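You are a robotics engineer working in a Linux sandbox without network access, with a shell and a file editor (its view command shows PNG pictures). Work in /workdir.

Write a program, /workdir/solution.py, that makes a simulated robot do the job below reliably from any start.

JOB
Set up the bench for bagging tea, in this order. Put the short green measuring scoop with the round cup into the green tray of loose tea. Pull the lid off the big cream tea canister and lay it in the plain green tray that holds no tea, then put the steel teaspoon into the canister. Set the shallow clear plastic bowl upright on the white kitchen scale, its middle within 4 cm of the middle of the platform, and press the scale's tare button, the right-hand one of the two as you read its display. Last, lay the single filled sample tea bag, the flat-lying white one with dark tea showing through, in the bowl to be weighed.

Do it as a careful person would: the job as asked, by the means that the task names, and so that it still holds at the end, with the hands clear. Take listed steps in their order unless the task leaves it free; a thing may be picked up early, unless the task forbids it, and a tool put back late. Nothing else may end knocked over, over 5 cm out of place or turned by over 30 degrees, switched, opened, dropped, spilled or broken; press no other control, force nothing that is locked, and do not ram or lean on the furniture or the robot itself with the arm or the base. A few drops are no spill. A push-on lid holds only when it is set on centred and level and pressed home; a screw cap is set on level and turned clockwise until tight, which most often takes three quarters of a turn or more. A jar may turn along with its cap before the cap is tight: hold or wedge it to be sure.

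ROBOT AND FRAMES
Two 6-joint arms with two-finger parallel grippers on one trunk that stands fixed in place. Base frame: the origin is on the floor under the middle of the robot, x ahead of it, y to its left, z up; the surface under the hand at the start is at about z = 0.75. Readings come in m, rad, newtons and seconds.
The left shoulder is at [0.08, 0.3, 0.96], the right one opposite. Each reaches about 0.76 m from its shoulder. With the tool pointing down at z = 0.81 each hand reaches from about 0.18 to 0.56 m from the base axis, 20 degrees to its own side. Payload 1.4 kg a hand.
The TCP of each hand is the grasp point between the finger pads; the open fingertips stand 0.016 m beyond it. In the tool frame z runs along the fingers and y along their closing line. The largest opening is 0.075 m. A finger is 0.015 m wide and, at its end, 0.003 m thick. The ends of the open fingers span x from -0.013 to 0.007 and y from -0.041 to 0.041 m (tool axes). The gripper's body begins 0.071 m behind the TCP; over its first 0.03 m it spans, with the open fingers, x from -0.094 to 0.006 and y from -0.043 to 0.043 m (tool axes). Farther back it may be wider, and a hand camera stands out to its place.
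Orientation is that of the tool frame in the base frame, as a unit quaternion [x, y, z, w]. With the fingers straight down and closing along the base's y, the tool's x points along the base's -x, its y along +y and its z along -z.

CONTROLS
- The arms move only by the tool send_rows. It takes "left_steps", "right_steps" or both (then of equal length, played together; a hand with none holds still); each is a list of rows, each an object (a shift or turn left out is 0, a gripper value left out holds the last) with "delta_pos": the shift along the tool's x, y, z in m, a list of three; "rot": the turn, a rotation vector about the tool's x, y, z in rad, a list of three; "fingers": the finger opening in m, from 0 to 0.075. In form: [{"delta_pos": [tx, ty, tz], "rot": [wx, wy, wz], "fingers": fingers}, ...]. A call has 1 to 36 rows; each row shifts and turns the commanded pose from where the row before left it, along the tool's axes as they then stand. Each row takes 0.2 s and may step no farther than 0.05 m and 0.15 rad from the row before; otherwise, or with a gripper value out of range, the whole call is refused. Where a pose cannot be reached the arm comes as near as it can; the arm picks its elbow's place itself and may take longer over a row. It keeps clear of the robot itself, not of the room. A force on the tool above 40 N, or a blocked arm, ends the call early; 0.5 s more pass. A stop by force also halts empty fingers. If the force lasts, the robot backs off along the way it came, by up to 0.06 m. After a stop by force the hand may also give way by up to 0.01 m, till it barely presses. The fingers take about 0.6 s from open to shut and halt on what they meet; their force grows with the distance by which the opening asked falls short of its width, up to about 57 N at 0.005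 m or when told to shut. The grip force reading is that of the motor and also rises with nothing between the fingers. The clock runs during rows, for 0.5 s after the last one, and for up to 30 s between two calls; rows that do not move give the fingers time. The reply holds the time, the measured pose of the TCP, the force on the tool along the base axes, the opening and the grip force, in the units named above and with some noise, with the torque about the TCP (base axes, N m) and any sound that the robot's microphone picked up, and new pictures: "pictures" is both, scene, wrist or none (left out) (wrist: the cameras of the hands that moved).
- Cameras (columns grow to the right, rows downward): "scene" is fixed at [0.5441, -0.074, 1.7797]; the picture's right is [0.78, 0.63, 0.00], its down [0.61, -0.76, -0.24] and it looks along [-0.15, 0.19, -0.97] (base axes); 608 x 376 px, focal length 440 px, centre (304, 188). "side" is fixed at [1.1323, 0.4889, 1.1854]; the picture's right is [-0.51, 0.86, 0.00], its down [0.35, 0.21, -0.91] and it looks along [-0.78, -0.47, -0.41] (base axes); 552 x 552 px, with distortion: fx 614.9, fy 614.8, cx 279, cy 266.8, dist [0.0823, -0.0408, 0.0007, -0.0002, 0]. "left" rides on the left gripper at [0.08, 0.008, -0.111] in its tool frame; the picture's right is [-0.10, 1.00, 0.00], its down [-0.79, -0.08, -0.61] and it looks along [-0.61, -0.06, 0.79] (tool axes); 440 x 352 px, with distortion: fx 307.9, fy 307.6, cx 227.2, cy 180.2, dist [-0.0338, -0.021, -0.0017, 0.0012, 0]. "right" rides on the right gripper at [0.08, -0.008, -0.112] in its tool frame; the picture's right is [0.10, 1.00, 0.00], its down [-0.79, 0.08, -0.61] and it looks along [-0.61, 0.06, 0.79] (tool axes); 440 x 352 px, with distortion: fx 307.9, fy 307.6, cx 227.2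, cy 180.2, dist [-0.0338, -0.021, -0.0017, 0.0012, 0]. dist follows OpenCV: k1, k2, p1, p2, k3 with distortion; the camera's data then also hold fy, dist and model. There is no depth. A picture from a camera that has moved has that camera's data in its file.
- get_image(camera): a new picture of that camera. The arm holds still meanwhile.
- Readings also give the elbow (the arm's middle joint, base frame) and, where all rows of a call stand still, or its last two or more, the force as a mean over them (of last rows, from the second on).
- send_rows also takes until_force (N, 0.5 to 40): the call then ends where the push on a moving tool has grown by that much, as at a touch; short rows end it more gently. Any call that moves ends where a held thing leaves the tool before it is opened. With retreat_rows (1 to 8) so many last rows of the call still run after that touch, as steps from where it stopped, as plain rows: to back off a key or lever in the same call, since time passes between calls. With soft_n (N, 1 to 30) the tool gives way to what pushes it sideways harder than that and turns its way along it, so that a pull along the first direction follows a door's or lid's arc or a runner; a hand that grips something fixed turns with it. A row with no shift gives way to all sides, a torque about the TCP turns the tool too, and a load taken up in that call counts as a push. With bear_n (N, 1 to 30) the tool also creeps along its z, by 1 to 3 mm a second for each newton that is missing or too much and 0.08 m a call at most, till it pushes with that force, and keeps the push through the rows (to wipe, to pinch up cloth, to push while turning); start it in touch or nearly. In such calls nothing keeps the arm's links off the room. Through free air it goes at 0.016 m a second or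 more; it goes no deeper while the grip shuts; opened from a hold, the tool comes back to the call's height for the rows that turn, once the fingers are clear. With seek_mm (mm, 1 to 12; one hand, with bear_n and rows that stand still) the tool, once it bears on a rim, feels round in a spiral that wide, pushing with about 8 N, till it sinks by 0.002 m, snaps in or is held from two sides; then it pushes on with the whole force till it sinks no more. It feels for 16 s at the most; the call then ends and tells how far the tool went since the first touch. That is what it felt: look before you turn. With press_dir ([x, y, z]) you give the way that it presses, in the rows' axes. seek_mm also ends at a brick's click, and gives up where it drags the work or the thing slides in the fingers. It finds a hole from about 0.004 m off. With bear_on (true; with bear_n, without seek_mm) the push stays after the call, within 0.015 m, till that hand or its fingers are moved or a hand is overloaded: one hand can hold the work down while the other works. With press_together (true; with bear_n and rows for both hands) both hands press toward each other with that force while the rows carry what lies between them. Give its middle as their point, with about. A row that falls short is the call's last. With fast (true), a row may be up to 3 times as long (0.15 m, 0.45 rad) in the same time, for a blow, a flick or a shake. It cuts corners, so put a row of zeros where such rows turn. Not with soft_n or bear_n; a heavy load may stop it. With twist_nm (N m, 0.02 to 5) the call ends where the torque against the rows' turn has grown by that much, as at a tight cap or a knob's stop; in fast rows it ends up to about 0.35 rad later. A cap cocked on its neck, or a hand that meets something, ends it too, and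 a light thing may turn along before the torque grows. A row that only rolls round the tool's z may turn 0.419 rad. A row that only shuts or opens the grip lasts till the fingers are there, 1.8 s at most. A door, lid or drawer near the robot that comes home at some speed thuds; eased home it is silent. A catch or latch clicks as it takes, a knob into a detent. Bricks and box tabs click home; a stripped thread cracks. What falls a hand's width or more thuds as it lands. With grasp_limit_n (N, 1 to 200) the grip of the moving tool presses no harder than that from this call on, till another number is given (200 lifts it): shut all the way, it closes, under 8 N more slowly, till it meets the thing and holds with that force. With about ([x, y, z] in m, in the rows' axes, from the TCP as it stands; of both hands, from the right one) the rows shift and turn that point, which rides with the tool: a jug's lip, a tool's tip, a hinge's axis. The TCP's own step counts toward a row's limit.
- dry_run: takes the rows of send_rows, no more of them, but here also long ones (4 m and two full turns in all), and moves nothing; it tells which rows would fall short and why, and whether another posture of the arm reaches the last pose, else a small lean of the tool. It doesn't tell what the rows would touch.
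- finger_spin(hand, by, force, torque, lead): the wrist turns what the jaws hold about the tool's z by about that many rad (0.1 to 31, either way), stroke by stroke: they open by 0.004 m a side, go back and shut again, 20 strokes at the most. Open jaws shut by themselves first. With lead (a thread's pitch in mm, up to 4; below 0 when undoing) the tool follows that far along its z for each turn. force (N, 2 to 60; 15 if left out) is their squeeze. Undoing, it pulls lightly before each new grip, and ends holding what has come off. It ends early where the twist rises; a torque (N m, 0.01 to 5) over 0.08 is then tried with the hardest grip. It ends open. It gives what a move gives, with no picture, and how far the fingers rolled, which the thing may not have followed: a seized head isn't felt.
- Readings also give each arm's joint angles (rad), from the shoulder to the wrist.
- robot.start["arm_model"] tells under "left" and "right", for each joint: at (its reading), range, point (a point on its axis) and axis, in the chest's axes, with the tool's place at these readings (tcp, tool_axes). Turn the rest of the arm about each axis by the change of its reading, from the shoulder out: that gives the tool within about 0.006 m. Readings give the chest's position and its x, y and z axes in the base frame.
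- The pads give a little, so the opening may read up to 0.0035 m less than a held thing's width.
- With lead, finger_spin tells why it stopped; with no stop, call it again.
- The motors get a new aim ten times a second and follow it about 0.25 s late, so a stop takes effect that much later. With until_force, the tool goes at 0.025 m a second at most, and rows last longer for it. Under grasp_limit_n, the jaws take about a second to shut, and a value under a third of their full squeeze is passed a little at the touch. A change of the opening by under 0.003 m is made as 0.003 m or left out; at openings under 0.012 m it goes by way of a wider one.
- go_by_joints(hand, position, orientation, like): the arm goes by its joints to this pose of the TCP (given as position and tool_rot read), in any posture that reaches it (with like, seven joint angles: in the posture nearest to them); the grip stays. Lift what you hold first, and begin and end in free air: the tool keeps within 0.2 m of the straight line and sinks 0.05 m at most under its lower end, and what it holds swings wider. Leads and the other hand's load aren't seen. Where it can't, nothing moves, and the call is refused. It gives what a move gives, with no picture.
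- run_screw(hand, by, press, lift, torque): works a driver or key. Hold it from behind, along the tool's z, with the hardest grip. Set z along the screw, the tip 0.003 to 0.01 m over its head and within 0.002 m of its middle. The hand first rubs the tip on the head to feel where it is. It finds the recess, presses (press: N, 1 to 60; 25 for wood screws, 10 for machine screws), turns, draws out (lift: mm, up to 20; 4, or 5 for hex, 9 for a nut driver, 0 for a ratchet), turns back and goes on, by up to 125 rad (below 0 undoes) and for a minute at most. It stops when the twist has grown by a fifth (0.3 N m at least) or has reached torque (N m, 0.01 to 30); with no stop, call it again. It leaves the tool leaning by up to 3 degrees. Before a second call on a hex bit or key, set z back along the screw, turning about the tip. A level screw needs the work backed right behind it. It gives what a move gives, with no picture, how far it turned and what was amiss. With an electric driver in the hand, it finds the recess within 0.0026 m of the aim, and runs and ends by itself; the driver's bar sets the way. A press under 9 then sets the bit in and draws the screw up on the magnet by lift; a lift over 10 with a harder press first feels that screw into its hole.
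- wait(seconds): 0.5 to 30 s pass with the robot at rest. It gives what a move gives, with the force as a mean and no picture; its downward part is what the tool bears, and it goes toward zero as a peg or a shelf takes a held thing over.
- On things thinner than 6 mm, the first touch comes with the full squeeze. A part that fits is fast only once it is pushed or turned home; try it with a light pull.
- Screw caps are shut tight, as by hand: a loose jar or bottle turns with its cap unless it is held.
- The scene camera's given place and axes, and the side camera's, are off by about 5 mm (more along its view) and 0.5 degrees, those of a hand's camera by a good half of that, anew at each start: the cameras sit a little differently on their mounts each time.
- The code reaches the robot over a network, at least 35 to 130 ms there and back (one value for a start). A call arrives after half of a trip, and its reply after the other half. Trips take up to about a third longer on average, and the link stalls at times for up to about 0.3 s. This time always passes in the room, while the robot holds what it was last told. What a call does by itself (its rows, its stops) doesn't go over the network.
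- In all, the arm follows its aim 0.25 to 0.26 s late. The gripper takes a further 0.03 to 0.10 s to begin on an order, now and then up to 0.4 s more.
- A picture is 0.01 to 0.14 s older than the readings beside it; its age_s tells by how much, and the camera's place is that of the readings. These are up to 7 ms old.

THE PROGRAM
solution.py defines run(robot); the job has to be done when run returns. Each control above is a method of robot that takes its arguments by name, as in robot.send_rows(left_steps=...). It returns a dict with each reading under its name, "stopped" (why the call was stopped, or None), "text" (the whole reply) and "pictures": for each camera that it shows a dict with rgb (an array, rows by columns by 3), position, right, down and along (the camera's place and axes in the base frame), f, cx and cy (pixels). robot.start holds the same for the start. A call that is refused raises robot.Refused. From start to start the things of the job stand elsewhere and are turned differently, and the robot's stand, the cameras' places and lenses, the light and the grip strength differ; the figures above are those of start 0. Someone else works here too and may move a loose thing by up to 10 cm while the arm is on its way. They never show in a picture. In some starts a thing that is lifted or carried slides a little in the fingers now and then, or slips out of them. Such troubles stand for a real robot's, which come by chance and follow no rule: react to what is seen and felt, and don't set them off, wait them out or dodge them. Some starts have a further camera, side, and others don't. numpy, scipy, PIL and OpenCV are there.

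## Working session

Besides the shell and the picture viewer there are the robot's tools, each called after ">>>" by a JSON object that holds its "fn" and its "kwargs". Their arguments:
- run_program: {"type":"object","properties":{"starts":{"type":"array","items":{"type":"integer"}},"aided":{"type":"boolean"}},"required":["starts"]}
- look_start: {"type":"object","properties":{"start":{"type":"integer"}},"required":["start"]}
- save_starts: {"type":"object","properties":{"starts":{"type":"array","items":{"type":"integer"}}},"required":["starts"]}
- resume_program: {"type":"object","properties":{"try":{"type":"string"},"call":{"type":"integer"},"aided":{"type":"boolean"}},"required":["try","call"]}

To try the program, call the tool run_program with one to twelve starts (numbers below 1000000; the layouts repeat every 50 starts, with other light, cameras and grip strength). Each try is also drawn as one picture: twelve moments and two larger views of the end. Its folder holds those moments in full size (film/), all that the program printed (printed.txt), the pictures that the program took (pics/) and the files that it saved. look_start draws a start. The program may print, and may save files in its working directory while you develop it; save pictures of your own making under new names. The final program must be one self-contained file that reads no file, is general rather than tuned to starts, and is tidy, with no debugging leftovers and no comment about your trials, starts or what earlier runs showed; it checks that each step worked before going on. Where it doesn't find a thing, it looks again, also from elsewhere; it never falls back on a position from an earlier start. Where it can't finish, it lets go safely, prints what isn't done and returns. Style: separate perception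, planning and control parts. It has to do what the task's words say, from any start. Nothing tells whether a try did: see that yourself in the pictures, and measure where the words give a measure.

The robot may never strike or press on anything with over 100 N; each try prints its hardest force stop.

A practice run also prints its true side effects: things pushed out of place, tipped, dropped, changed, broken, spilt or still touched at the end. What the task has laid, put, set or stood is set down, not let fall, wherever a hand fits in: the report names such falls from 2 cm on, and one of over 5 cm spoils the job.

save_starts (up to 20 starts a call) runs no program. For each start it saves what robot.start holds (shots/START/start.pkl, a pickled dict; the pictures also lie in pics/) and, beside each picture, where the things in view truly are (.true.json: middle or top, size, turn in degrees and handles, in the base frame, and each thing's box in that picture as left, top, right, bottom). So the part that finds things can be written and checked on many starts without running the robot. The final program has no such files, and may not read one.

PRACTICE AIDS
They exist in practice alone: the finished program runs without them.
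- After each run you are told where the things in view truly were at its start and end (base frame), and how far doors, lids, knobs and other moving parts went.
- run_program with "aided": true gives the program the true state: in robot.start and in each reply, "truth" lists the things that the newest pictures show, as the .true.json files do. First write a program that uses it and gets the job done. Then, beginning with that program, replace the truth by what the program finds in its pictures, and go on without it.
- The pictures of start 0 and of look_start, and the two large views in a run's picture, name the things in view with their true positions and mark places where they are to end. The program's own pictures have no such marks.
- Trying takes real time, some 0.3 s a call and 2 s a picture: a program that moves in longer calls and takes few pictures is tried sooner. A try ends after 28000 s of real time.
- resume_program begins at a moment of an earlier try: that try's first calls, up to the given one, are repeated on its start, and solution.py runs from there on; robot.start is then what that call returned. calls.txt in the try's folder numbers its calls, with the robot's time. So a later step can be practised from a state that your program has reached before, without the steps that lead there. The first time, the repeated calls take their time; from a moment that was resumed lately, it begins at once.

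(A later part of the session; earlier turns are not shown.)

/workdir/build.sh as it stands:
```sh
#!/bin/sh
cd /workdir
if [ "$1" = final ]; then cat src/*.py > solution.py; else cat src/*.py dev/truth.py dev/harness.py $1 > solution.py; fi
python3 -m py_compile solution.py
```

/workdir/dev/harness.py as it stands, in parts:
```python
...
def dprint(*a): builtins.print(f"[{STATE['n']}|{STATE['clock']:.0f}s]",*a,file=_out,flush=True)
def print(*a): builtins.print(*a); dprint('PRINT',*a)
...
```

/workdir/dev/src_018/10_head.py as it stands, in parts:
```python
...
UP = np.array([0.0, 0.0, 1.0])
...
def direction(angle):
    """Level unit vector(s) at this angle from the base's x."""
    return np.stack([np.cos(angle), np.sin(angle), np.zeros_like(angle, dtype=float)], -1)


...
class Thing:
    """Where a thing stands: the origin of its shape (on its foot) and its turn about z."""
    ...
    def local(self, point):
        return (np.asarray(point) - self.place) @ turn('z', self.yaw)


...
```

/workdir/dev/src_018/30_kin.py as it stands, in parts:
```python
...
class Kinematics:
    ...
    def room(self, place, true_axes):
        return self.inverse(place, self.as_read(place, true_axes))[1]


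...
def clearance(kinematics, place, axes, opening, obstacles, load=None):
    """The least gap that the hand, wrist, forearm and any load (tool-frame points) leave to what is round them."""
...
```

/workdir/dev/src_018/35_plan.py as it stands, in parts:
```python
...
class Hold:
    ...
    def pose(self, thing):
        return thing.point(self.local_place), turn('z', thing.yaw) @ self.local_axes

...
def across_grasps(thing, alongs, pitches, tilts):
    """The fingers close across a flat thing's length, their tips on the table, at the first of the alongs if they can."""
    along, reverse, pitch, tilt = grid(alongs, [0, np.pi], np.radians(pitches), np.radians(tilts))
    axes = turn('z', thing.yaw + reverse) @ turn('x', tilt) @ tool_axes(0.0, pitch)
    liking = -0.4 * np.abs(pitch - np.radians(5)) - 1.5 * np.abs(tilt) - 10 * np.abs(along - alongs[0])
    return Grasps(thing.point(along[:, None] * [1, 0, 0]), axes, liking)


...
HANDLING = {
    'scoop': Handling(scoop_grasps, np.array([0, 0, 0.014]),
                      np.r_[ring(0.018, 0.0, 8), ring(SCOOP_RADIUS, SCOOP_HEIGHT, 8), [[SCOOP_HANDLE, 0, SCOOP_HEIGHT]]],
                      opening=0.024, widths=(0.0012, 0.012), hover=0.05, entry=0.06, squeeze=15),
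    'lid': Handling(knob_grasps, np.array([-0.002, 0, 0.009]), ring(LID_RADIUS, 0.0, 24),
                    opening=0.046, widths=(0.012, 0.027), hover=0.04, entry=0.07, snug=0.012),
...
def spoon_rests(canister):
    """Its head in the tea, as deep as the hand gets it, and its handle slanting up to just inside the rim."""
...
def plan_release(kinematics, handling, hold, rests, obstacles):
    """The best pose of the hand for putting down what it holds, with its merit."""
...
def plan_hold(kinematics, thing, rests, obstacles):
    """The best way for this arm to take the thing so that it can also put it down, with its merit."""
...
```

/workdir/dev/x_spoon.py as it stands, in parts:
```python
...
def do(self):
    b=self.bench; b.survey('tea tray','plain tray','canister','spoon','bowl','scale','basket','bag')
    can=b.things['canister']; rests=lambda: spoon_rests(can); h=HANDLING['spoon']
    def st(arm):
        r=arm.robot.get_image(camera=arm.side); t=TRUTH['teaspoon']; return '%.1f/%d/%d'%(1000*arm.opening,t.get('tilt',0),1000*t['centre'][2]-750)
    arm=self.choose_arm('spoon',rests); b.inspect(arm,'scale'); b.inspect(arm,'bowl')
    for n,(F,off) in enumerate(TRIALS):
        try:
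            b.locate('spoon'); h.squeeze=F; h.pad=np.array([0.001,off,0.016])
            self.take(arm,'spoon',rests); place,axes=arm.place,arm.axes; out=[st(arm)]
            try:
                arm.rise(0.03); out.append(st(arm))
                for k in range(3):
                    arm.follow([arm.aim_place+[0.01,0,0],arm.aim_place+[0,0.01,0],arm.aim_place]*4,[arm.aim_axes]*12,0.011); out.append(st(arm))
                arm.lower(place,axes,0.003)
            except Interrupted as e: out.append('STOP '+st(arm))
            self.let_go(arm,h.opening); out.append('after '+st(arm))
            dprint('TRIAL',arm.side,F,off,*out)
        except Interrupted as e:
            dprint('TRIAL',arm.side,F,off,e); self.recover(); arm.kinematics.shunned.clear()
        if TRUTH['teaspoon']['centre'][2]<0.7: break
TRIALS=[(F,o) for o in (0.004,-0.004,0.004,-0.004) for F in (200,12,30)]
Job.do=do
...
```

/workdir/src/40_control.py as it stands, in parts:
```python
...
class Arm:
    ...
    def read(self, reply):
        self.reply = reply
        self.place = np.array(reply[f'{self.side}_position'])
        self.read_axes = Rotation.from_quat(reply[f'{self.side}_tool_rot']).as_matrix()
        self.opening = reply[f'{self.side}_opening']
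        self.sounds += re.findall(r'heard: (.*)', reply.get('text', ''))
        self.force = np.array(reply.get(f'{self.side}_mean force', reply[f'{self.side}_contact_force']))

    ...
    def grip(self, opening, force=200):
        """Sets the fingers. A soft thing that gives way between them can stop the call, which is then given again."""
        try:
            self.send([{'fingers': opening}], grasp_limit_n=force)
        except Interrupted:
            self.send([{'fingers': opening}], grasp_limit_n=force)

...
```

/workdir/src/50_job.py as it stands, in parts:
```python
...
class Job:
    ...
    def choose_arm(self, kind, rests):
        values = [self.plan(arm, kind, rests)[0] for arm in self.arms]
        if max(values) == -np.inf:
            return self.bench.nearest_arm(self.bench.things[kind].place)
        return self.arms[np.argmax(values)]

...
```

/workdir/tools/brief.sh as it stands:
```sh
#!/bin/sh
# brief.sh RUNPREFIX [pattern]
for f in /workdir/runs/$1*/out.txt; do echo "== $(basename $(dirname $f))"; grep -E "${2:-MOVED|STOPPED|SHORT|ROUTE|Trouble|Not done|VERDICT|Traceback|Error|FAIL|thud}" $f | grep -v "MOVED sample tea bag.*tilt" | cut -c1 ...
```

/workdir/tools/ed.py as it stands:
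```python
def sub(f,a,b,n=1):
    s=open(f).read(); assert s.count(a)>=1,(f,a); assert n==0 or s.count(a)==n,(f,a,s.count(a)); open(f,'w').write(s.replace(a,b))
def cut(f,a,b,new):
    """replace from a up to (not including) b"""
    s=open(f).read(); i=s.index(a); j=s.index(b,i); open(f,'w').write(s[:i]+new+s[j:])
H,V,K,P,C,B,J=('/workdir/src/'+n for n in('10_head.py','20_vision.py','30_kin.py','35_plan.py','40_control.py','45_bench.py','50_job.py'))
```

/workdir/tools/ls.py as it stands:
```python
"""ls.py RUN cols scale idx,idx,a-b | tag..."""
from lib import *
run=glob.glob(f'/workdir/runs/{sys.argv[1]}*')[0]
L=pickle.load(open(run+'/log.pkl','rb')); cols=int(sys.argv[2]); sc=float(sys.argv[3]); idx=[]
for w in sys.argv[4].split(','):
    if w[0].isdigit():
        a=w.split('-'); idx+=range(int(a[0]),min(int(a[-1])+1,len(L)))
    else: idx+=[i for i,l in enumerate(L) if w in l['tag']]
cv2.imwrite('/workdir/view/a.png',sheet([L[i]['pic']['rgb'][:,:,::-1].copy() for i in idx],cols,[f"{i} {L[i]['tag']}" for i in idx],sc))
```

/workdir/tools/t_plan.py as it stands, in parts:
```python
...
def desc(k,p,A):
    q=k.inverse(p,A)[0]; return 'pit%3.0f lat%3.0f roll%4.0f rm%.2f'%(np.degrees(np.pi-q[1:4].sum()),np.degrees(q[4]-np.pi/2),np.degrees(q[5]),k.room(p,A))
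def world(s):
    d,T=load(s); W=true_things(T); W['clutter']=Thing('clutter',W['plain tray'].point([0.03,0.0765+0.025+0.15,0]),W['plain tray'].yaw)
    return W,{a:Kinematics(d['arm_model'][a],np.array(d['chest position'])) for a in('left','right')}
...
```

>>> {"fn": "run_program", "kwargs": {"starts": [7,28,25], "aided": true}}

```text
start 7: the program ran to its end; ended at 729 s after 556 calls; force stops 0; side effects: none; picture: runs/021_start7/film.png
truly, at the start (base frame, m): measuring scoop middle [0.635, 0.228, 0.767], turned -123.0 degrees; tea tray middle [0.652, 0.07, 0.78], turned -88.0 degrees; stock canister middle [0.402, 0.222, 0.8], turned -104.0 degrees; spare tray top [0.641, 0.236, 0.754], turned -87.0 degrees; teaspoon middle [0.4, -0.1, 0.757], turned 0.0 degrees; weighing bowl middle [0.42, 0.05, 0.769], turned -90.0 degrees; scale platform top [0.579, -0.114, 0.782], turned -90.0 degrees; tare button middle [0.489, -0.101, 0.772], slid to -0.0 (shut 0.0, open 0.002); sample tea bag middle [0.39, -0.25, 0.757], turned -90.0 degrees; lid middle [0.402, 0.222, 0.858], turned -104.0 degrees; empty tea bag middle [0.517, -0.258, 0.754]; filled tea bag middle [0.553, 0.373, 0.825], turned -89.0 degrees; empty tea bag middle [0.527, -0.256, 0.758]; empty tea bag middle [0.526, -0.252, 0.756]; empty tea bag middle [0.537, -0.266, 0.757]; filled tea bag middle [0.573, 0.374, 0.825], turned -90.0 degrees
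truly, at the end (base frame, m): measuring scoop middle [0.635, 0.228, 0.767], turned -123.0 degrees; tea tray middle [0.652, 0.07, 0.78], turned -88.0 degrees; stock canister middle [0.402, 0.222, 0.8], turned -104.0 degrees; spare tray top [0.641, 0.236, 0.754], turned -87.0 degrees; teaspoon middle [0.403, -0.102, 0.757], turned 13.0 degrees; weighing bowl middle [0.42, 0.05, 0.769], turned -90.0 degrees; scale platform top [0.58, -0.114, 0.782], turned -90.0 degrees; tare button middle [0.49, -0.101, 0.772], slid to -0.0 (shut 0.0, open 0.002); sample tea bag middle [0.39, -0.25, 0.757], turned -90.0 degrees; power button middle [0.496, -0.081, 0.772], slid to -0.0 (shut 0.0, open 0.002); kitchen scale middle [0.557, -0.108, 0.766], turned -105.0 degrees; empty tea bag middle [0.517, -0.258, 0.754]; empty tea bag middle [0.526, -0.252, 0.756]; empty tea bag middle [0.527, -0.256, 0.758]; empty tea bag middle [0.526, -0.263, 0.755]; empty tea bag middle [0.537, -0.266, 0.757]
truly, parts that move: tare button slides from 0 (shut) to 2 (open) mm: -0 at the start, -0 to -0 on the way, -0 at the end; power button slides from 0 (shut) to 2 (open) mm: -0 at the start, -0 to -0 on the way, -0 at the end

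start 28: the program ran to its end; ended at 670 s after 567 calls; force stops 0; side effects: none; picture: runs/021_start28/film.png
truly, at the start (base frame, m): measuring scoop middle [0.635, 0.228, 0.767], turned -123.0 degrees; tea tray middle [0.652, 0.07, 0.78], turned -88.0 degrees; stock canister middle [0.4, 0.229, 0.8], turned 74.0 degrees; spare tray top [0.641, 0.236, 0.754], turned -87.0 degrees; teaspoon middle [0.376, -0.114, 0.757], turned -81.0 degrees; weighing bowl middle [0.42, 0.05, 0.769], turned -90.0 degrees; scale platform top [0.579, -0.114, 0.782], turned -90.0 degrees; tare button middle [0.489, -0.101, 0.772], slid to -0.0 (shut 0.0, open 0.002); sample tea bag middle [0.39, -0.25, 0.757], turned -90.0 degrees; lid middle [0.4, 0.229, 0.858], turned 74.0 degrees; empty tea bag middle [0.517, -0.258, 0.754]; empty tea bag middle [0.526, -0.263, 0.755]; empty tea bag middle [0.527, -0.256, 0.758]; empty tea bag middle [0.526, -0.252, 0.756]; filled tea bag middle [0.553, 0.373, 0.825], turned -89.0 degrees; empty tea bag middle [0.534, -0.262, 0.756]
truly, at the end (base frame, m): measuring scoop middle [0.635, 0.228, 0.767], turned -123.0 degrees; tea tray middle [0.652, 0.07, 0.78], turned -88.0 degrees; stock canister middle [0.4, 0.229, 0.8], turned 74.0 degrees; spare tray top [0.641, 0.236, 0.754], turned -87.0 degrees; teaspoon middle [0.408, -0.158, 0.757], turned -82.0 degrees; weighing bowl middle [0.42, 0.05, 0.769], turned -90.0 degrees; scale platform top [0.579, -0.114, 0.782], turned -90.0 degrees; tare button middle [0.489, -0.101, 0.772], slid to -0.0 (shut 0.0, open 0.002); sample tea bag middle [0.392, -0.251, 0.756]; power button middle [0.495, -0.081, 0.772], slid to -0.0 (shut 0.0, open 0.002); kitchen scale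 middle [0.556, -0.108, 0.766], turned -105.0 degrees; empty tea bag middle [0.517, -0.258, 0.754]; empty tea bag middle [0.526, -0.252, 0.756]; empty tea bag middle [0.527, -0.256, 0.758]; empty tea bag middle [0.526, -0.263, 0.755]; empty tea bag middle [0.534, -0.262, 0.756]
truly, parts that move: tare button slides from 0 (shut) to 2 (open) mm: -0 at the start, -0 to -0 on the way, -0 at the end; power button slides from 0 (shut) to 2 (open) mm: -0 at the start, -0 to -0 on the way, -0 at the end

start 25: the program ran to its end; ended at 153 s after 111 calls; force stops 0; side effects: none; picture: runs/021_start25/film.png
truly, at the start (base frame, m): measuring scoop middle [0.635, 0.278, 0.767], turned -123.0 degrees; tea tray middle [0.652, 0.12, 0.78], turned -88.0 degrees; stock canister middle [0.42, 0.27, 0.8], turned -90.0 degrees; spare tray top [0.641, 0.286, 0.754], turned -87.0 degrees; teaspoon middle [0.405, -0.071, 0.757], turned 85.0 degrees; weighing bowl middle [0.42, 0.1, 0.769], turned -90.0 degrees; scale platform top [0.579, -0.064, 0.782], turned -90.0 degrees; tare button middle [0.489, -0.051, 0.772], slid to -0.0 (shut 0.0, open 0.002); sample tea bag middle [0.39, -0.2, 0.757], turned -90.0 degrees; lid middle [0.42, 0.27, 0.858], turned -90.0 degrees; empty tea bag middle [0.517, -0.208, 0.754]; empty tea bag middle [0.527, -0.206, 0.758]; empty tea bag middle [0.526, -0.202, 0.756]; empty tea bag middle [0.537, -0.216, 0.757]; empty tea bag middle [0.534, -0.212, 0.756]; filled tea bag middle [0.553, 0.423, 0.825], turned -89.0 degrees
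truly, at the end (base frame, m): measuring scoop middle [0.635, 0.278, 0.767], turned -123.0 degrees; tea tray middle [0.652, 0.12, 0.78], turned -88.0 degrees; stock canister middle [0.42, 0.27, 0.8], turned -90.0 degrees; spare tray top [0.641, 0.286, 0.754], turned -87.0 degrees; teaspoon middle [0.415, -0.067, 0.757], turned 84.0 degrees; weighing bowl middle [0.42, 0.1, 0.769], turned -90.0 degrees; scale platform top [0.579, -0.064, 0.782], turned -90.0 degrees; tare button middle [0.489, -0.051, 0.772], slid to -0.0 (shut 0.0, open 0.002); sample tea bag middle [0.39, -0.2, 0.757], turned -90.0 degrees; lid middle [0.42, 0.27, 0.858], turned -90.0 degrees; empty tea bag middle [0.517, -0.208, 0.754]; empty tea bag middle [0.527, -0.206, 0.758]; empty tea bag middle [0.526, -0.202, 0.756]; empty tea bag middle [0.534, -0.212, 0.756]; empty tea bag middle [0.537, -0.216, 0.757]; filled tea bag middle [0.56, 0.5, 0.825], turned -89.0 degrees
truly, parts that move: tare button slides from 0 (shut) to 2 (open) mm: -0 at the start, -0 to -0 on the way, -0 at the end; power button slides from 0 (shut) to 2 (open) mm: -0 at the start, -0 to -0 on the way, -0 at the end
```

```bash
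cd /workdir && tools/brief.sh 021 'TRIAL|Error|Trace'
```

```text
== 021_start25
[54|65s] TRIAL right 200 0.004 7.4/1/8 7.4/1/36 7.4/1/37 7.4/1/36 7.4/1/38 after 25.7/3/7
[59|74s] TRIAL right 12 0.004 the right hand finds no way to take the spoon
[64|82s] TRIAL right 30 0.004 the right hand finds no way to take the spoon
[69|89s] TRIAL right 200 -0.004 the right hand finds no way to take the spoon
[74|96s] TRIAL right 12 -0.004 the right hand finds no way to take the spoon
[79|104s] TRIAL right 30 -0.004 the right hand finds no way to take the spoon
[84|112s] TRIAL right 200 0.004 the right hand finds no way to take the spoon
[89|119s] TRIAL right 12 0.004 the right hand finds no way to take the spoon
[94|127s] TRIAL right 30 0.004 the right hand finds no way to take the spoon
[99|135s] TRIAL right 200 -0.004 the right hand finds no way to take the spoon
[104|142s] TRIAL right 12 -0.004 the right hand finds no way to take the spoon
[109|150s] TRIAL right 30 -0.004 the right hand finds no way to take the spoon
== 021_start28
[54|71s] TRIAL left 200 0.004 7.8/6/7 7.8/6/37 7.8/6/43 7.8/6/43 7.8/6/44 after 25.5/0/7
[100|126s] TRIAL left 12 0.004 7.8/4/8 7.8/4/39 7.8/4/44 7.8/4/45 7.8/4/44 after 25.5/5/7
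[146|180s] TRIAL left 30 0.004 7.8/4/7 7.8/4/36 7.8/5/43 7.8/5/43 7.8/5/43 after 25.5/5/7
[191|232s] TRIAL left 200 -0.004 7.4/3/7 7.4/3/38 7.4/3/42 7.4/3/44 7.4/3/46 after 26.3/5/7
[236|285s] TRIAL left 12 -0.004 7.4/1/7 7.4/1/33 7.4/2/42 7.4/2/40 7.4/2/42 after 26.6/0/7
[281|338s] TRIAL left 30 -0.004 7.4/13/7 7.4/14/34 7.4/14/41 7.4/14/45 7.4/14/43 after 26.3/18/7
[328|392s] TRIAL left 200 0.004 7.8/9/7 7.8/9/35 7.8/10/42 7.8/10/41 7.8/9/41 after 25.9/5/7
[376|449s] TRIAL left 12 0.004 8.5/4/7 8.5/16/21 8.5/20/25 8.5/21/26 8.5/20/25 after 25.5/5/7
[424|505s] TRIAL left 30 0.004 8.1/3/7 8.1/3/35 8.1/4/44 8.1/4/45 8.1/4/43 after 26.3/5/7
[473|560s] TRIAL left 200 -0.004 7.4/5/7 7.4/4/33 7.4/5/42 7.4/5/43 7.4/5/42 after 26.3/5/7
[520|615s] TRIAL left 12 -0.004 7.4/0/7 7.4/0/37 7.4/1/44 7.4/1/47 7.4/1/47 after 26.6/0/7
[567|670s] TRIAL left 30 -0.004 7.8/1/7 7.8/1/40 7.4/1/46 7.4/1/47 7.4/1/47 after 25.5/5/7
== 021_start7
[56|75s] TRIAL left 200 0.004 7.0/6/7 6.8/6/36 6.8/5/48 6.8/4/49 6.8/5/46 after 25.7/5/7
[102|131s] TRIAL left 12 0.004 1.6/91/11 1.6/90/39 1.6/89/54 1.6/89/51 1.6/89/51 after 25.5/13/7
[147|188s] TRIAL left 30 0.004 7.8/14/7 7.8/14/37 7.8/16/50 7.8/16/50 7.8/16/49 after 25.7/18/7
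[192|247s] TRIAL left 200 -0.004 7.8/16/7 7.8/16/37 7.5/16/51 7.5/16/52 7.5/16/51 after 26.5/18/7
[242|315s] TRIAL left 12 -0.004 7.5/17/7 7.5/18/36 7.5/17/49 7.5/17/46 7.3/17/47 after 26.3/13/7
[286|371s] TRIAL left 30 -0.004 8.3/5/8 8.3/5/36 8.3/6/50 8.3/6/49 8.3/6/50 after 26.3/0/7
[330|430s] TRIAL left 200 0.004 8.1/0/7 8.1/0/35 8.1/1/49 8.1/1/52 8.1/1/50 after 26.0/0/7
[374|489s] TRIAL left 12 0.004 8.6/0/7 8.6/15/21 8.6/22/27 8.6/22/28 8.6/22/28 after 26.5/0/7
[417|548s] TRIAL left 30 0.004 7.8/1/7 7.8/1/36 7.8/1/48 7.8/1/49 7.8/1/48 after 26.0/0/7
[460|605s] TRIAL left 200 -0.004 8.1/0/7 8.1/0/37 8.1/1/49 8.1/2/51 8.1/2/50 after 26.0/0/7
[507|671s] TRIAL left 12 -0.004 7.8/0/7 7.8/0/35 7.8/1/47 7.8/1/45 7.8/1/45 after 25.7/0/7
[556|729s] TRIAL left 30 -0.004 7.0/4/7 7.0/4/35 7.0/3/47 7.0/3/48 7.0/3/46 after 26.0/4/7
```

```bash
cd /workdir/tools && cat > t_tilt2.py <<'E'
from t_plan import *
for s,side in ((1,'left'),(0,'left'),(11,'left'),(13,'right'),(17,'left'),(25,'left'),(29,'right'),(31,'right'),(14,'right'),(16,'left'),(3,'left'),(30,'left'),(22,'left')):
    W,K=world(s); W['canister']=Thing('open canister',W['canister'].place)
    for n in('lid','scoop'): del W[n]
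    sp=W.pop('spoon'); obs=list(W.values()); r=spoon_rests(W['canister']); k=K[side]
    for tilts in ([0],[-8,8]):
        h=HANDLING['spoon']; h.grasps=lambda t,hd: across_grasps(t,[-0.036,-0.046],np.arange(-40,41,5),tilts)
        v,hold=plan_hold(k,sp,r,obs); p,A=hold.pose(sp)
        g=[(clearance(k,p,A,h.opening,[o]),o.kind) for o in obs]; rv,rp,rA=plan_release(k,h,hold,r,obs)
        print(s,side,tilts[0],'%.2f'%v,desc(k,p,A),'up%.2f'%k.room(p+0.08*UP,A),'gap %.0f %s'%(1000*min(g)[0],min(g)[1]),'free %.0f'%(1000*clearance(k,p,A,h.opening,[])),'along %.0f'%(1000*sp.local(p+A@h.pad)[0]),'pitch %.0f'%np.degrees(np.arcsin(A[:,2]@direction(sp.yaw))),'rel %.2f'%rv,flush=True)
E
python3 t_tilt2.py
```

```text
1 left 0 -0.84 pit 13 lat-22 roll -59 rm0.31 up0.17 gap 26 bowl free 27 along -36 pitch -25 rel -0.44
1 left -8 -0.62 pit 15 lat -8 roll -56 rm0.39 up0.25 gap 27 bag free 27 along -36 pitch -15 rel -0.24
0 left 0 -0.28 pit 12 lat -9 roll -37 rm0.44 up0.29 gap 30 bag free 30 along -36 pitch -15 rel -0.19
0 left -8 -0.35 pit 13 lat  1 roll -36 rm0.48 up0.33 gap 28 bag free 28 along -36 pitch -10 rel -0.10
11 left 0 -0.49 pit  8 lat-13 roll -57 rm0.34 up0.19 gap 30 bag free 30 along -36 pitch -15 rel -0.20
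11 left -8 -0.35 pit 12 lat -4 roll -55 rm0.52 up0.37 gap 28 bag free 28 along -36 pitch -10 rel -0.11
13 right 0 -0.49 pit -1 lat  5 roll 102 rm0.28 up0.28 gap 6 basket free 29 along -36 pitch -5 rel -0.11
13 right -8 -0.39 pit  7 lat  7 roll 103 rm0.27 up0.27 gap 16 basket free 27 along -36 pitch -5 rel -0.11
17 left 0 -0.59 pit 22 lat-12 roll -28 rm0.59 up0.44 gap 20 basket free 27 along -36 pitch -25 rel -0.45
17 left -8 -0.68 pit 21 lat -2 roll -27 rm0.47 up0.33 gap 16 basket free 26 along -46 pitch -20 rel -0.26
25 left 0 -0.55 pit 18 lat-18 roll -44 rm0.43 up0.29 gap 18 basket free 27 along -46 pitch -25 rel -0.30
25 left -8 -0.53 pit 16 lat -5 roll -44 rm0.44 up0.30 gap 27 bag free 27 along -36 pitch -15 rel -0.25
29 right 0 -0.62 pit -2 lat 10 roll 100 rm0.32 up0.32 gap 2 basket free 31 along -36 pitch -10 rel -0.11
29 right -8 -0.42 pit  6 lat 11 roll 100 rm0.31 up0.31 gap 12 basket free 28 along -36 pitch -10 rel -0.11
31 right 0 -0.34 pit -3 lat 10 roll 106 rm0.21 up0.21 gap 14 basket free 31 along -36 pitch -10 rel -0.11
31 right -8 -0.43 pit  8 lat  2 roll 102 rm0.29 up0.29 gap 13 basket free 24 along -36 pitch -0 rel -0.11
14 right 0 -0.55 pit  5 lat-14 roll 110 rm0.15 up0.15 gap 15 bag free 19 along -36 pitch 15 rel -0.11
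14 right -8 -0.90 pit 19 lat-18 roll -60 rm0.68 up0.80 gap 25 bag free 25 along -46 pitch 25 rel -0.45
16 left 0 -0.54 pit 20 lat-15 roll -36 rm0.47 up0.33 gap 27 bag free 27 along -46 pitch -25 rel -0.30
16 left -8 -0.60 pit 17 lat -2 roll -36 rm0.41 up0.26 gap 27 bag free 27 along -36 pitch -15 rel -0.25
3 left 0 -0.71 pit  6 lat  8 roll  56 rm0.60 up0.44 gap 13 bag free 13 along -36 pitch 10 rel -0.63
3 left -8 -0.85 pit -3 lat 12 roll-113 rm0.09 up0.09 gap 20 bag free 20 along -36 pitch 10 rel -0.10
30 left 0 -0.71 pit  6 lat  8 roll  52 rm0.84 up0.60 gap 13 bag free 13 along -36 pitch 10 rel -0.63
30 left -8 -0.95 pit -1 lat 13 roll  54 rm0.63 up0.39 gap 13 bag free 13 along -36 pitch 10 rel -0.67
22 left 0 -0.58 pit  4 lat  9 roll-112 rm0.11 up0.11 gap 16 bag free 16 along -36 pitch 10 rel -0.09
22 left -8 -0.77 pit -4 lat 12 roll-111 rm0.12 up0.12 gap 20 bag free 20 along -36 pitch 10 rel -0.10
```

```bash
cd /workdir && python3 - <<'E'
exec(open('/workdir/tools/ed.py').read())
sub(P,"- 1.5 * np.abs(tilt) - 10","- 13 * tilt ** 2 - 10")
f='/workdir/dev/x_spoon.py'
sub(f,"can=b.things['canister'];","can=b.things['canister']; _obs=b.obstacles; b.obstacles=lambda *a:[replace(t,kind='open canister') if t.kind=='canister' else t for t in _obs(*a)];")
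sub(f,"arm=self.choose_arm('spoon',rests);","arm=self.arms[0];")
sub(f,"for n,(F,off) in enumerate(TRIALS):","for n,(F,off,tilt) in enumerate(TRIALS):")
sub(f,"h.squeeze=F;","h.squeeze=abs(F); h.grasps=lambda t,hd: across_grasps(t,[-0.036],np.arange(-40,41,5),[-tilt,tilt]);")
sub(f,"out=[st(arm)]\n","out=[tilt,st(arm)]\n            if F<0: arm.grip(0.0,200); out.append('clamp '+st(arm))\n")
sub(f,"for k in range(3):","for k in range(1):")
sub(f,"TRIALS=[(F,o) for o in (0.004,-0.004,0.004,-0.004) for F in (200,12,30)]","TRIALS=[(F,o,t) for t in (8,16) for o in (0,0.003,-0.003) for F in (200,-30)]")
sub(f,"dprint('TRIAL',arm.side,F,off,e)","dprint('TRIAL',arm.side,F,off,tilt,e)")
E
./build.sh dev/x_spoon.py
```

```text
(no output)
```

>>> {"fn": "run_program", "kwargs": {"starts": [1,25,17], "aided": true}}

```text
start 1: the program ran to its end; ended at 157 s after 138 calls; force stops 0; side effects: teaspoon on the floor; teaspoon was dropped, not set down; picture: runs/022_start1/film.png
truly, at the start (base frame, m): measuring scoop middle [0.685, 0.278, 0.767], turned -123.0 degrees; tea tray middle [0.702, 0.12, 0.78], turned -88.0 degrees; stock canister middle [0.47, 0.27, 0.8], turned -90.0 degrees; spare tray top [0.691, 0.286, 0.754], turned -87.0 degrees; teaspoon middle [0.427, -0.067, 0.757], turned 74.0 degrees; weighing bowl middle [0.47, 0.1, 0.769], turned -90.0 degrees; scale platform top [0.629, -0.064, 0.782], turned -90.0 degrees; tare button middle [0.539, -0.051, 0.772], slid to -0.0 (shut 0.0, open 0.002); sample tea bag middle [0.44, -0.2, 0.757], turned -90.0 degrees; lid middle [0.47, 0.27, 0.858], turned -90.0 degrees; empty tea bag middle [0.567, -0.208, 0.754]; empty tea bag middle [0.577, -0.206, 0.758]; empty tea bag middle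 [0.576, -0.202, 0.756]; empty tea bag middle [0.584, -0.212, 0.756]; empty tea bag middle [0.587, -0.216, 0.757]; filled tea bag middle [0.603, 0.423, 0.825], turned -89.0 degrees
truly, at the end (base frame, m): measuring scoop middle [0.685, 0.278, 0.767], turned -123.0 degrees; tea tray middle [0.702, 0.12, 0.78], turned -88.0 degrees; stock canister middle [0.47, 0.27, 0.8], turned -90.0 degrees; spare tray top [0.691, 0.286, 0.754], turned -87.0 degrees; teaspoon middle [0.29, -0.102, 0.007], turned -81.0 degrees; weighing bowl middle [0.47, 0.1, 0.769], turned -90.0 degrees; scale platform top [0.629, -0.064, 0.782], turned -90.0 degrees; tare button middle [0.539, -0.051, 0.772], slid to -0.0 (shut 0.0, open 0.002); sample tea bag middle [0.44, -0.2, 0.757], turned -90.0 degrees; power button middle [0.545, -0.031, 0.772], slid to -0.0 (shut 0.0, open 0.002); empty tea bag middle [0.567, -0.208, 0.754]; empty tea bag middle [0.576, -0.202, 0.756]; empty tea bag middle [0.577, -0.206, 0.758]; kitchen scale middle [0.606, -0.058, 0.766], turned -105.0 degrees; empty tea bag middle [0.584, -0.212, 0.756]; empty tea bag middle [0.587, -0.216, 0.757]
truly, parts that move: tare button slides from 0 (shut) to 2 (open) mm: -0 at the start, -0 to -0 on the way, -0 at the end; power button slides from 0 (shut) to 2 (open) mm: -0 at the start, -0 to -0 on the way, -0 at the end

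start 25: the program ran to its end; ended at 511 s after 422 calls; force stops 0; side effects: none; picture: runs/022_start25/film.png
truly, at the start (base frame, m): measuring scoop middle [0.635, 0.278, 0.767], turned -123.0 degrees; tea tray middle [0.652, 0.12, 0.78], turned -88.0 degrees; stock canister middle [0.42, 0.27, 0.8], turned -90.0 degrees; spare tray top [0.641, 0.286, 0.754], turned -87.0 degrees; teaspoon middle [0.405, -0.071, 0.757], turned 85.0 degrees; weighing bowl middle [0.42, 0.1, 0.769], turned -90.0 degrees; scale platform top [0.579, -0.064, 0.782], turned -90.0 degrees; tare button middle [0.489, -0.051, 0.772], slid to -0.0 (shut 0.0, open 0.002); sample tea bag middle [0.39, -0.2, 0.757], turned -90.0 degrees; lid middle [0.42, 0.27, 0.858], turned -90.0 degrees; empty tea bag middle [0.517, -0.208, 0.754]; empty tea bag middle [0.527, -0.206, 0.758]; empty tea bag middle [0.526, -0.202, 0.756]; empty tea bag middle [0.537, -0.216, 0.757]; empty tea bag middle [0.534, -0.212, 0.756]; filled tea bag middle [0.553, 0.423, 0.825], turned -89.0 degrees
truly, at the end (base frame, m): measuring scoop middle [0.635, 0.278, 0.767], turned -123.0 degrees; tea tray middle [0.652, 0.12, 0.78], turned -88.0 degrees; stock canister middle [0.42, 0.27, 0.8], turned -90.0 degrees; spare tray top [0.641, 0.286, 0.754], turned -87.0 degrees; teaspoon middle [0.411, -0.1, 0.757], turned 110.0 degrees; weighing bowl middle [0.42, 0.1, 0.769], turned -90.0 degrees; scale platform top [0.579, -0.064, 0.782], turned -90.0 degrees; tare button middle [0.489, -0.051, 0.772], slid to -0.0 (shut 0.0, open 0.002); sample tea bag middle [0.392, -0.202, 0.756]; lid middle [0.42, 0.27, 0.858], turned -90.0 degrees; empty tea bag middle [0.518, -0.209, 0.752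]; empty tea bag middle [0.527, -0.207, 0.758]; empty tea bag middle [0.526, -0.202, 0.756]; empty tea bag middle [0.538, -0.216, 0.757]; empty tea bag middle [0.534, -0.213, 0.756]; filled tea bag middle [0.56, 0.5, 0.825], turned -89.0 degrees
truly, parts that move: tare button slides from 0 (shut) to 2 (open) mm: -0 at the start, -0 to -0 on the way, -0 at the end; power button slides from 0 (shut) to 2 (open) mm: -0 at the start, -0 to -0 on the way, -0 at the end

start 17: the program ran to its end; ended at 507 s after 438 calls; force stops 0; side effects: none; picture: runs/022_start17/film.png
truly, at the start (base frame, m): measuring scoop middle [0.635, 0.278, 0.767], turned -123.0 degrees; tea tray middle [0.652, 0.12, 0.78], turned -88.0 degrees; stock canister middle [0.394, 0.267, 0.8], turned 80.0 degrees; spare tray top [0.641, 0.286, 0.754], turned -87.0 degrees; teaspoon middle [0.398, -0.073, 0.757], turned 102.0 degrees; weighing bowl middle [0.42, 0.1, 0.769], turned -90.0 degrees; scale platform top [0.579, -0.064, 0.782], turned -90.0 degrees; tare button middle [0.489, -0.051, 0.772], slid to -0.0 (shut 0.0, open 0.002); sample tea bag middle [0.39, -0.2, 0.757], turned -90.0 degrees; lid middle [0.394, 0.267, 0.858], turned 80.0 degrees; empty tea bag middle [0.517, -0.208, 0.754]; empty tea bag middle [0.527, -0.206, 0.758]; empty tea bag middle [0.526, -0.202, 0.756]; empty tea bag middle [0.537, -0.216, 0.757]; pink basket middle [0.597, -0.212, 0.786], turned -91.0 degrees; empty tea bag middle [0.616, -0.215, 0.797]
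truly, at the end (base frame, m): measuring scoop middle [0.635, 0.278, 0.767], turned -123.0 degrees; tea tray middle [0.652, 0.12, 0.78], turned -88.0 degrees; stock canister middle [0.394, 0.267, 0.8], turned 80.0 degrees; spare tray top [0.641, 0.286, 0.754], turned -87.0 degrees; teaspoon middle [0.394, -0.087, 0.757], turned 123.0 degrees; weighing bowl middle [0.42, 0.1, 0.769], turned -90.0 degrees; scale platform top [0.579, -0.064, 0.782], turned -90.0 degrees; tare button middle [0.489, -0.051, 0.772], slid to -0.0 (shut 0.0, open 0.002); sample tea bag middle [0.39, -0.2, 0.757], turned -90.0 degrees; lid middle [0.394, 0.267, 0.858], turned 80.0 degrees; empty tea bag middle [0.517, -0.208, 0.754]; empty tea bag middle [0.527, -0.206, 0.758]; empty tea bag middle [0.526, -0.202, 0.756]; empty tea bag middle [0.537, -0.216, 0.757]; filled tea bag middle [0.56, 0.5, 0.825], turned -89.0 degrees; filled tea bag middle [0.553, 0.423, 0.825], turned -89.0 degrees
truly, parts that move: tare button slides from 0 (shut) to 2 (open) mm: -0 at the start, -0 to -0 on the way, -0 at the end; power button slides from 0 (shut) to 2 (open) mm: -0 at the start, -0 to -0 on the way, -0 at the end
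```

```bash
cd /workdir && tools/brief.sh 022 'TRIAL|Error|Trace'
```

```text
== 022_start1
[51|62s] TRIAL left 200 0 8 7.0/2/7 7.0/2/40 7.0/3/48 after 26.0/3/7
[94|110s] TRIAL left -30 0 8 6.8/1/7 clamp 6.8/1/7 1.8/82/46 1.8/81/57 after 25.7/18/7
[138|157s] TRIAL left 200 0.003 8 1.3/83/13 1.3/83/47 1.3/82/58 after 26.5/0/-743
== 022_start17
[51|60s] TRIAL left 200 0 8 6.5/1/7 6.5/1/37 6.5/1/45 after 26.5/0/7
[96|106s] TRIAL left -30 0 8 6.5/0/7 clamp 6.5/0/7 6.5/0/39 6.5/1/49 after 25.5/0/7
[140|152s] TRIAL left 200 0.003 8 6.5/1/7 6.5/1/37 6.5/2/47 after 26.5/5/7
[185|199s] TRIAL left -30 0.003 8 7.0/8/7 clamp 7.0/8/7 7.0/8/36 7.0/9/48 after 26.0/13/7
[228|244s] TRIAL left 200 -0.003 8 6.8/13/7 6.8/13/37 6.8/14/48 after 25.7/13/7
[261|279s] TRIAL left -30 -0.003 8 7.3/2/8 clamp 7.3/2/8 STOP 0.0/5/7 after 26.0/5/7
[287|316s] TRIAL left 200 0 16 the spoon was lost from sight
[309|348s] TRIAL left -30 0 16 the spoon was lost from sight
[336|385s] TRIAL left 200 0.003 16 the spoon was lost from sight
[389|441s] TRIAL left -30 0.003 16 1.3/74/10 clamp 1.3/74/10 1.3/74/41 1.3/74/53 after 26.3/18/7
[412|471s] TRIAL left 200 -0.003 16 the spoon was lost from sight
[435|500s] TRIAL left -30 -0.003 16 the spoon was lost from sight
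== 022_start25
[55|62s] TRIAL left 200 0 8 7.0/2/7 7.0/2/35 7.0/3/43 after 25.7/3/7
[101|111s] TRIAL left -30 0 8 6.6/1/7 clamp 6.6/1/7 6.6/1/37 6.6/2/48 after 25.7/5/7
[142|156s] TRIAL left 200 0.003 8 6.6/8/7 6.6/8/38 6.6/9/47 after 25.7/13/7
[190|207s] TRIAL left -30 0.003 8 7.0/3/7 clamp 7.0/3/7 7.0/4/38 7.0/4/47 after 26.1/0/7
[234|254s] TRIAL left 200 -0.003 8 6.6/1/7 6.6/1/37 6.2/3/48 after 26.5/5/7
[282|306s] TRIAL left -30 -0.003 8 6.6/4/7 clamp 6.6/4/7 6.6/5/38 6.6/4/46 after 25.7/18/7
[309|344s] TRIAL left 200 0 16 the spoon was lost from sight
[334|379s] TRIAL left -30 0 16 the spoon is not where it was
[350|403s] TRIAL left 200 0.003 16 the spoon is not where it was
[382|448s] TRIAL left -30 0.003 16 the spoon is not where it was
[406|484s] TRIAL left 200 -0.003 16 the spoon is not where it was
[420|507s] TRIAL left -30 -0.003 16 the left hand finds no way to take the spoon
```

```bash
cd /workdir && grep -E "spoon" runs/022_start17/out.txt | sed -n '40,62p' | cut -c1-170; grep -E " (hold|at|shut) spoon" runs/022_start1/out.txt | cut -c1-180;  cd tools && python3 ls.py 022_start17 4 0.75 "conf spoon"
```

```text
[269|295s] hold spoon left -1.62 [ 417 -110  765] pit24 lat8 roll-24 rm0.43
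[273|299s]    conf#24 l spoon q0.58 FAIL [411 -76 749] yaw107 err [6 6 0] -1 tw [-0.  0.  0.]
[277|304s]    see#25 l spoon q0.93 [412 -80 750] yaw108 err [7 2 1] -0 tw [-0.1 -0.1  0. ]
[277|304s] hold spoon left -1.62 [ 417 -110  764] pit29 lat5 roll-25 rm0.63
[280|307s]    conf#26 l spoon q0.30 FAIL [409 -82 750] yaw111 err [4 0 1] 3 tw [ 0.  -0.  -0.1]
[284|312s]    see#27 l spoon q0.92 [412 -80 750] yaw107 err [7 2 1] -1 tw [-0.1 -0.1  0. ]
[284|312s] hold spoon left -1.62 [ 417 -110  764] pit29 lat5 roll-25 rm0.63
[287|316s]    conf#28 l spoon q0.33 FAIL [410 -81 750] yaw110 err [5 1 1] 2 tw [ 0.  -0.  -0.1]
[287|316s] TRIAL left 200 0 16 the spoon was lost from sight
[292|328s]    see#30 l spoon q0.89 [412 -80 750] yaw108 err [7 2 1] -0 tw [-0.1 -0.  -0. ]
[292|328s] hold spoon left -1.62 [ 417 -110  764] pit29 lat5 roll-25 rm0.62
[295|332s]    conf#31 l spoon q0.29 FAIL [409 -81 750] yaw111 err [4 1 1] 3 tw [ 0.  -0.  -0.1]
[299|336s]    see#32 l spoon q0.93 [412 -80 750] yaw107 err [7 2 1] -1 tw [-0. -0.  0.]
[299|336s] hold spoon left -1.62 [ 417 -110  764] pit29 lat5 roll-25 rm0.62
[302|340s]    conf#33 l spoon q0.31 FAIL [410 -82 750] yaw111 err [5 0 1] 3 tw [ 0.  -0.  -0.1]
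[306|344s]    see#34 l spoon q0.92 [412 -80 750] yaw108 err [7 2 1] -0 tw [-0. -0. -0.]
[306|344s] hold spoon left -1.62 [ 417 -110  764] pit29 lat5 roll-25 rm0.61
[309|348s]    conf#35 l spoon q0.29 FAIL [410 -82 750] yaw111 err [5 0 1] 3 tw [ 0.  -0.  -0.1]
[309|348s] TRIAL left -30 0 16 the spoon was lost from sight
[314|359s]    see#37 l spoon q0.28 FAIL [536  24 750] yaw40 err [131 106   1] -68 tw [-0.  0. -0.]
[316|362s]    see#38 l spoon q0.92 [412 -80 750] yaw108 err [7 2 1] -0 tw [-0.  -0.1 -0. ]
[316|362s] hold spoon left -1.62 [ 415 -112  764] pit24 lat8 roll-23 rm0.41
[320|367s]    conf#39 l spoon q0.43 FAIL [409 -83 750] yaw111 err [ 4 -1  1] 3 tw [ 0.  -0.  -0.2]
[14|29s] hold spoon left -0.80 [419 -96 765] pit15 lat-8 roll-57 rm0.33
[28|41s]   at spoon err [0 0 6] deg [0.3 0.5 0.2] lead [  0  -1 -13] f [-2.5  1.9  5. ] open 26.3 0.2 T[427 -67 757] yaw74 tilt0 z[750 764]
[29|42s]   shut spoon err [ 0 -1  4] deg [0.2 0.5 0.1] lead [ -1   0 -12] f [-5.1  5.9  3.1] open 7.0 50.3 T[426 -68 757] yaw74 tilt2 z[749 765]
[56|76s] hold spoon left -0.82 [419 -96 766] pit17 lat-13 roll-58 rm0.43
[68|86s]   at spoon err [1 0 5] deg [-0.4 -0.3  0.2] lead [ -2   3 -13] f [ 2.9 -4.2  4.2] open 26.0 0.0 T[427 -71 757] yaw75 tilt3 z[749 765]
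[69|88s]   shut spoon err [1 0 4] deg [-0.6 -0.3  0.3] lead [ -3   3 -12] f [-0.5  0.7  3.4] open 6.8 42.9 T[426 -71 757] yaw77 tilt1 z[750 765]
[100|123s] hold spoon left -0.81 [ 421 -100  765] pit21 lat-6 roll-38 rm0.42
[114|136s]   at spoon err [0 2 5] deg [0.6 0.5 0. ] lead [  2  -2 -13] f [-7.1  6.9  4.1] open 26.0 0.0 T[422 -73 757] yaw96 tilt18 z[746 769]
[115|136s]   shut spoon err [ 2 -3  3] deg [ 0.   0.1 -0. ] lead [  0   2 -12] f [-4.8  5.1  2.9] open 1.3 49.8 T[417 -77 763] yaw104 tilt83 z[741 785]
```

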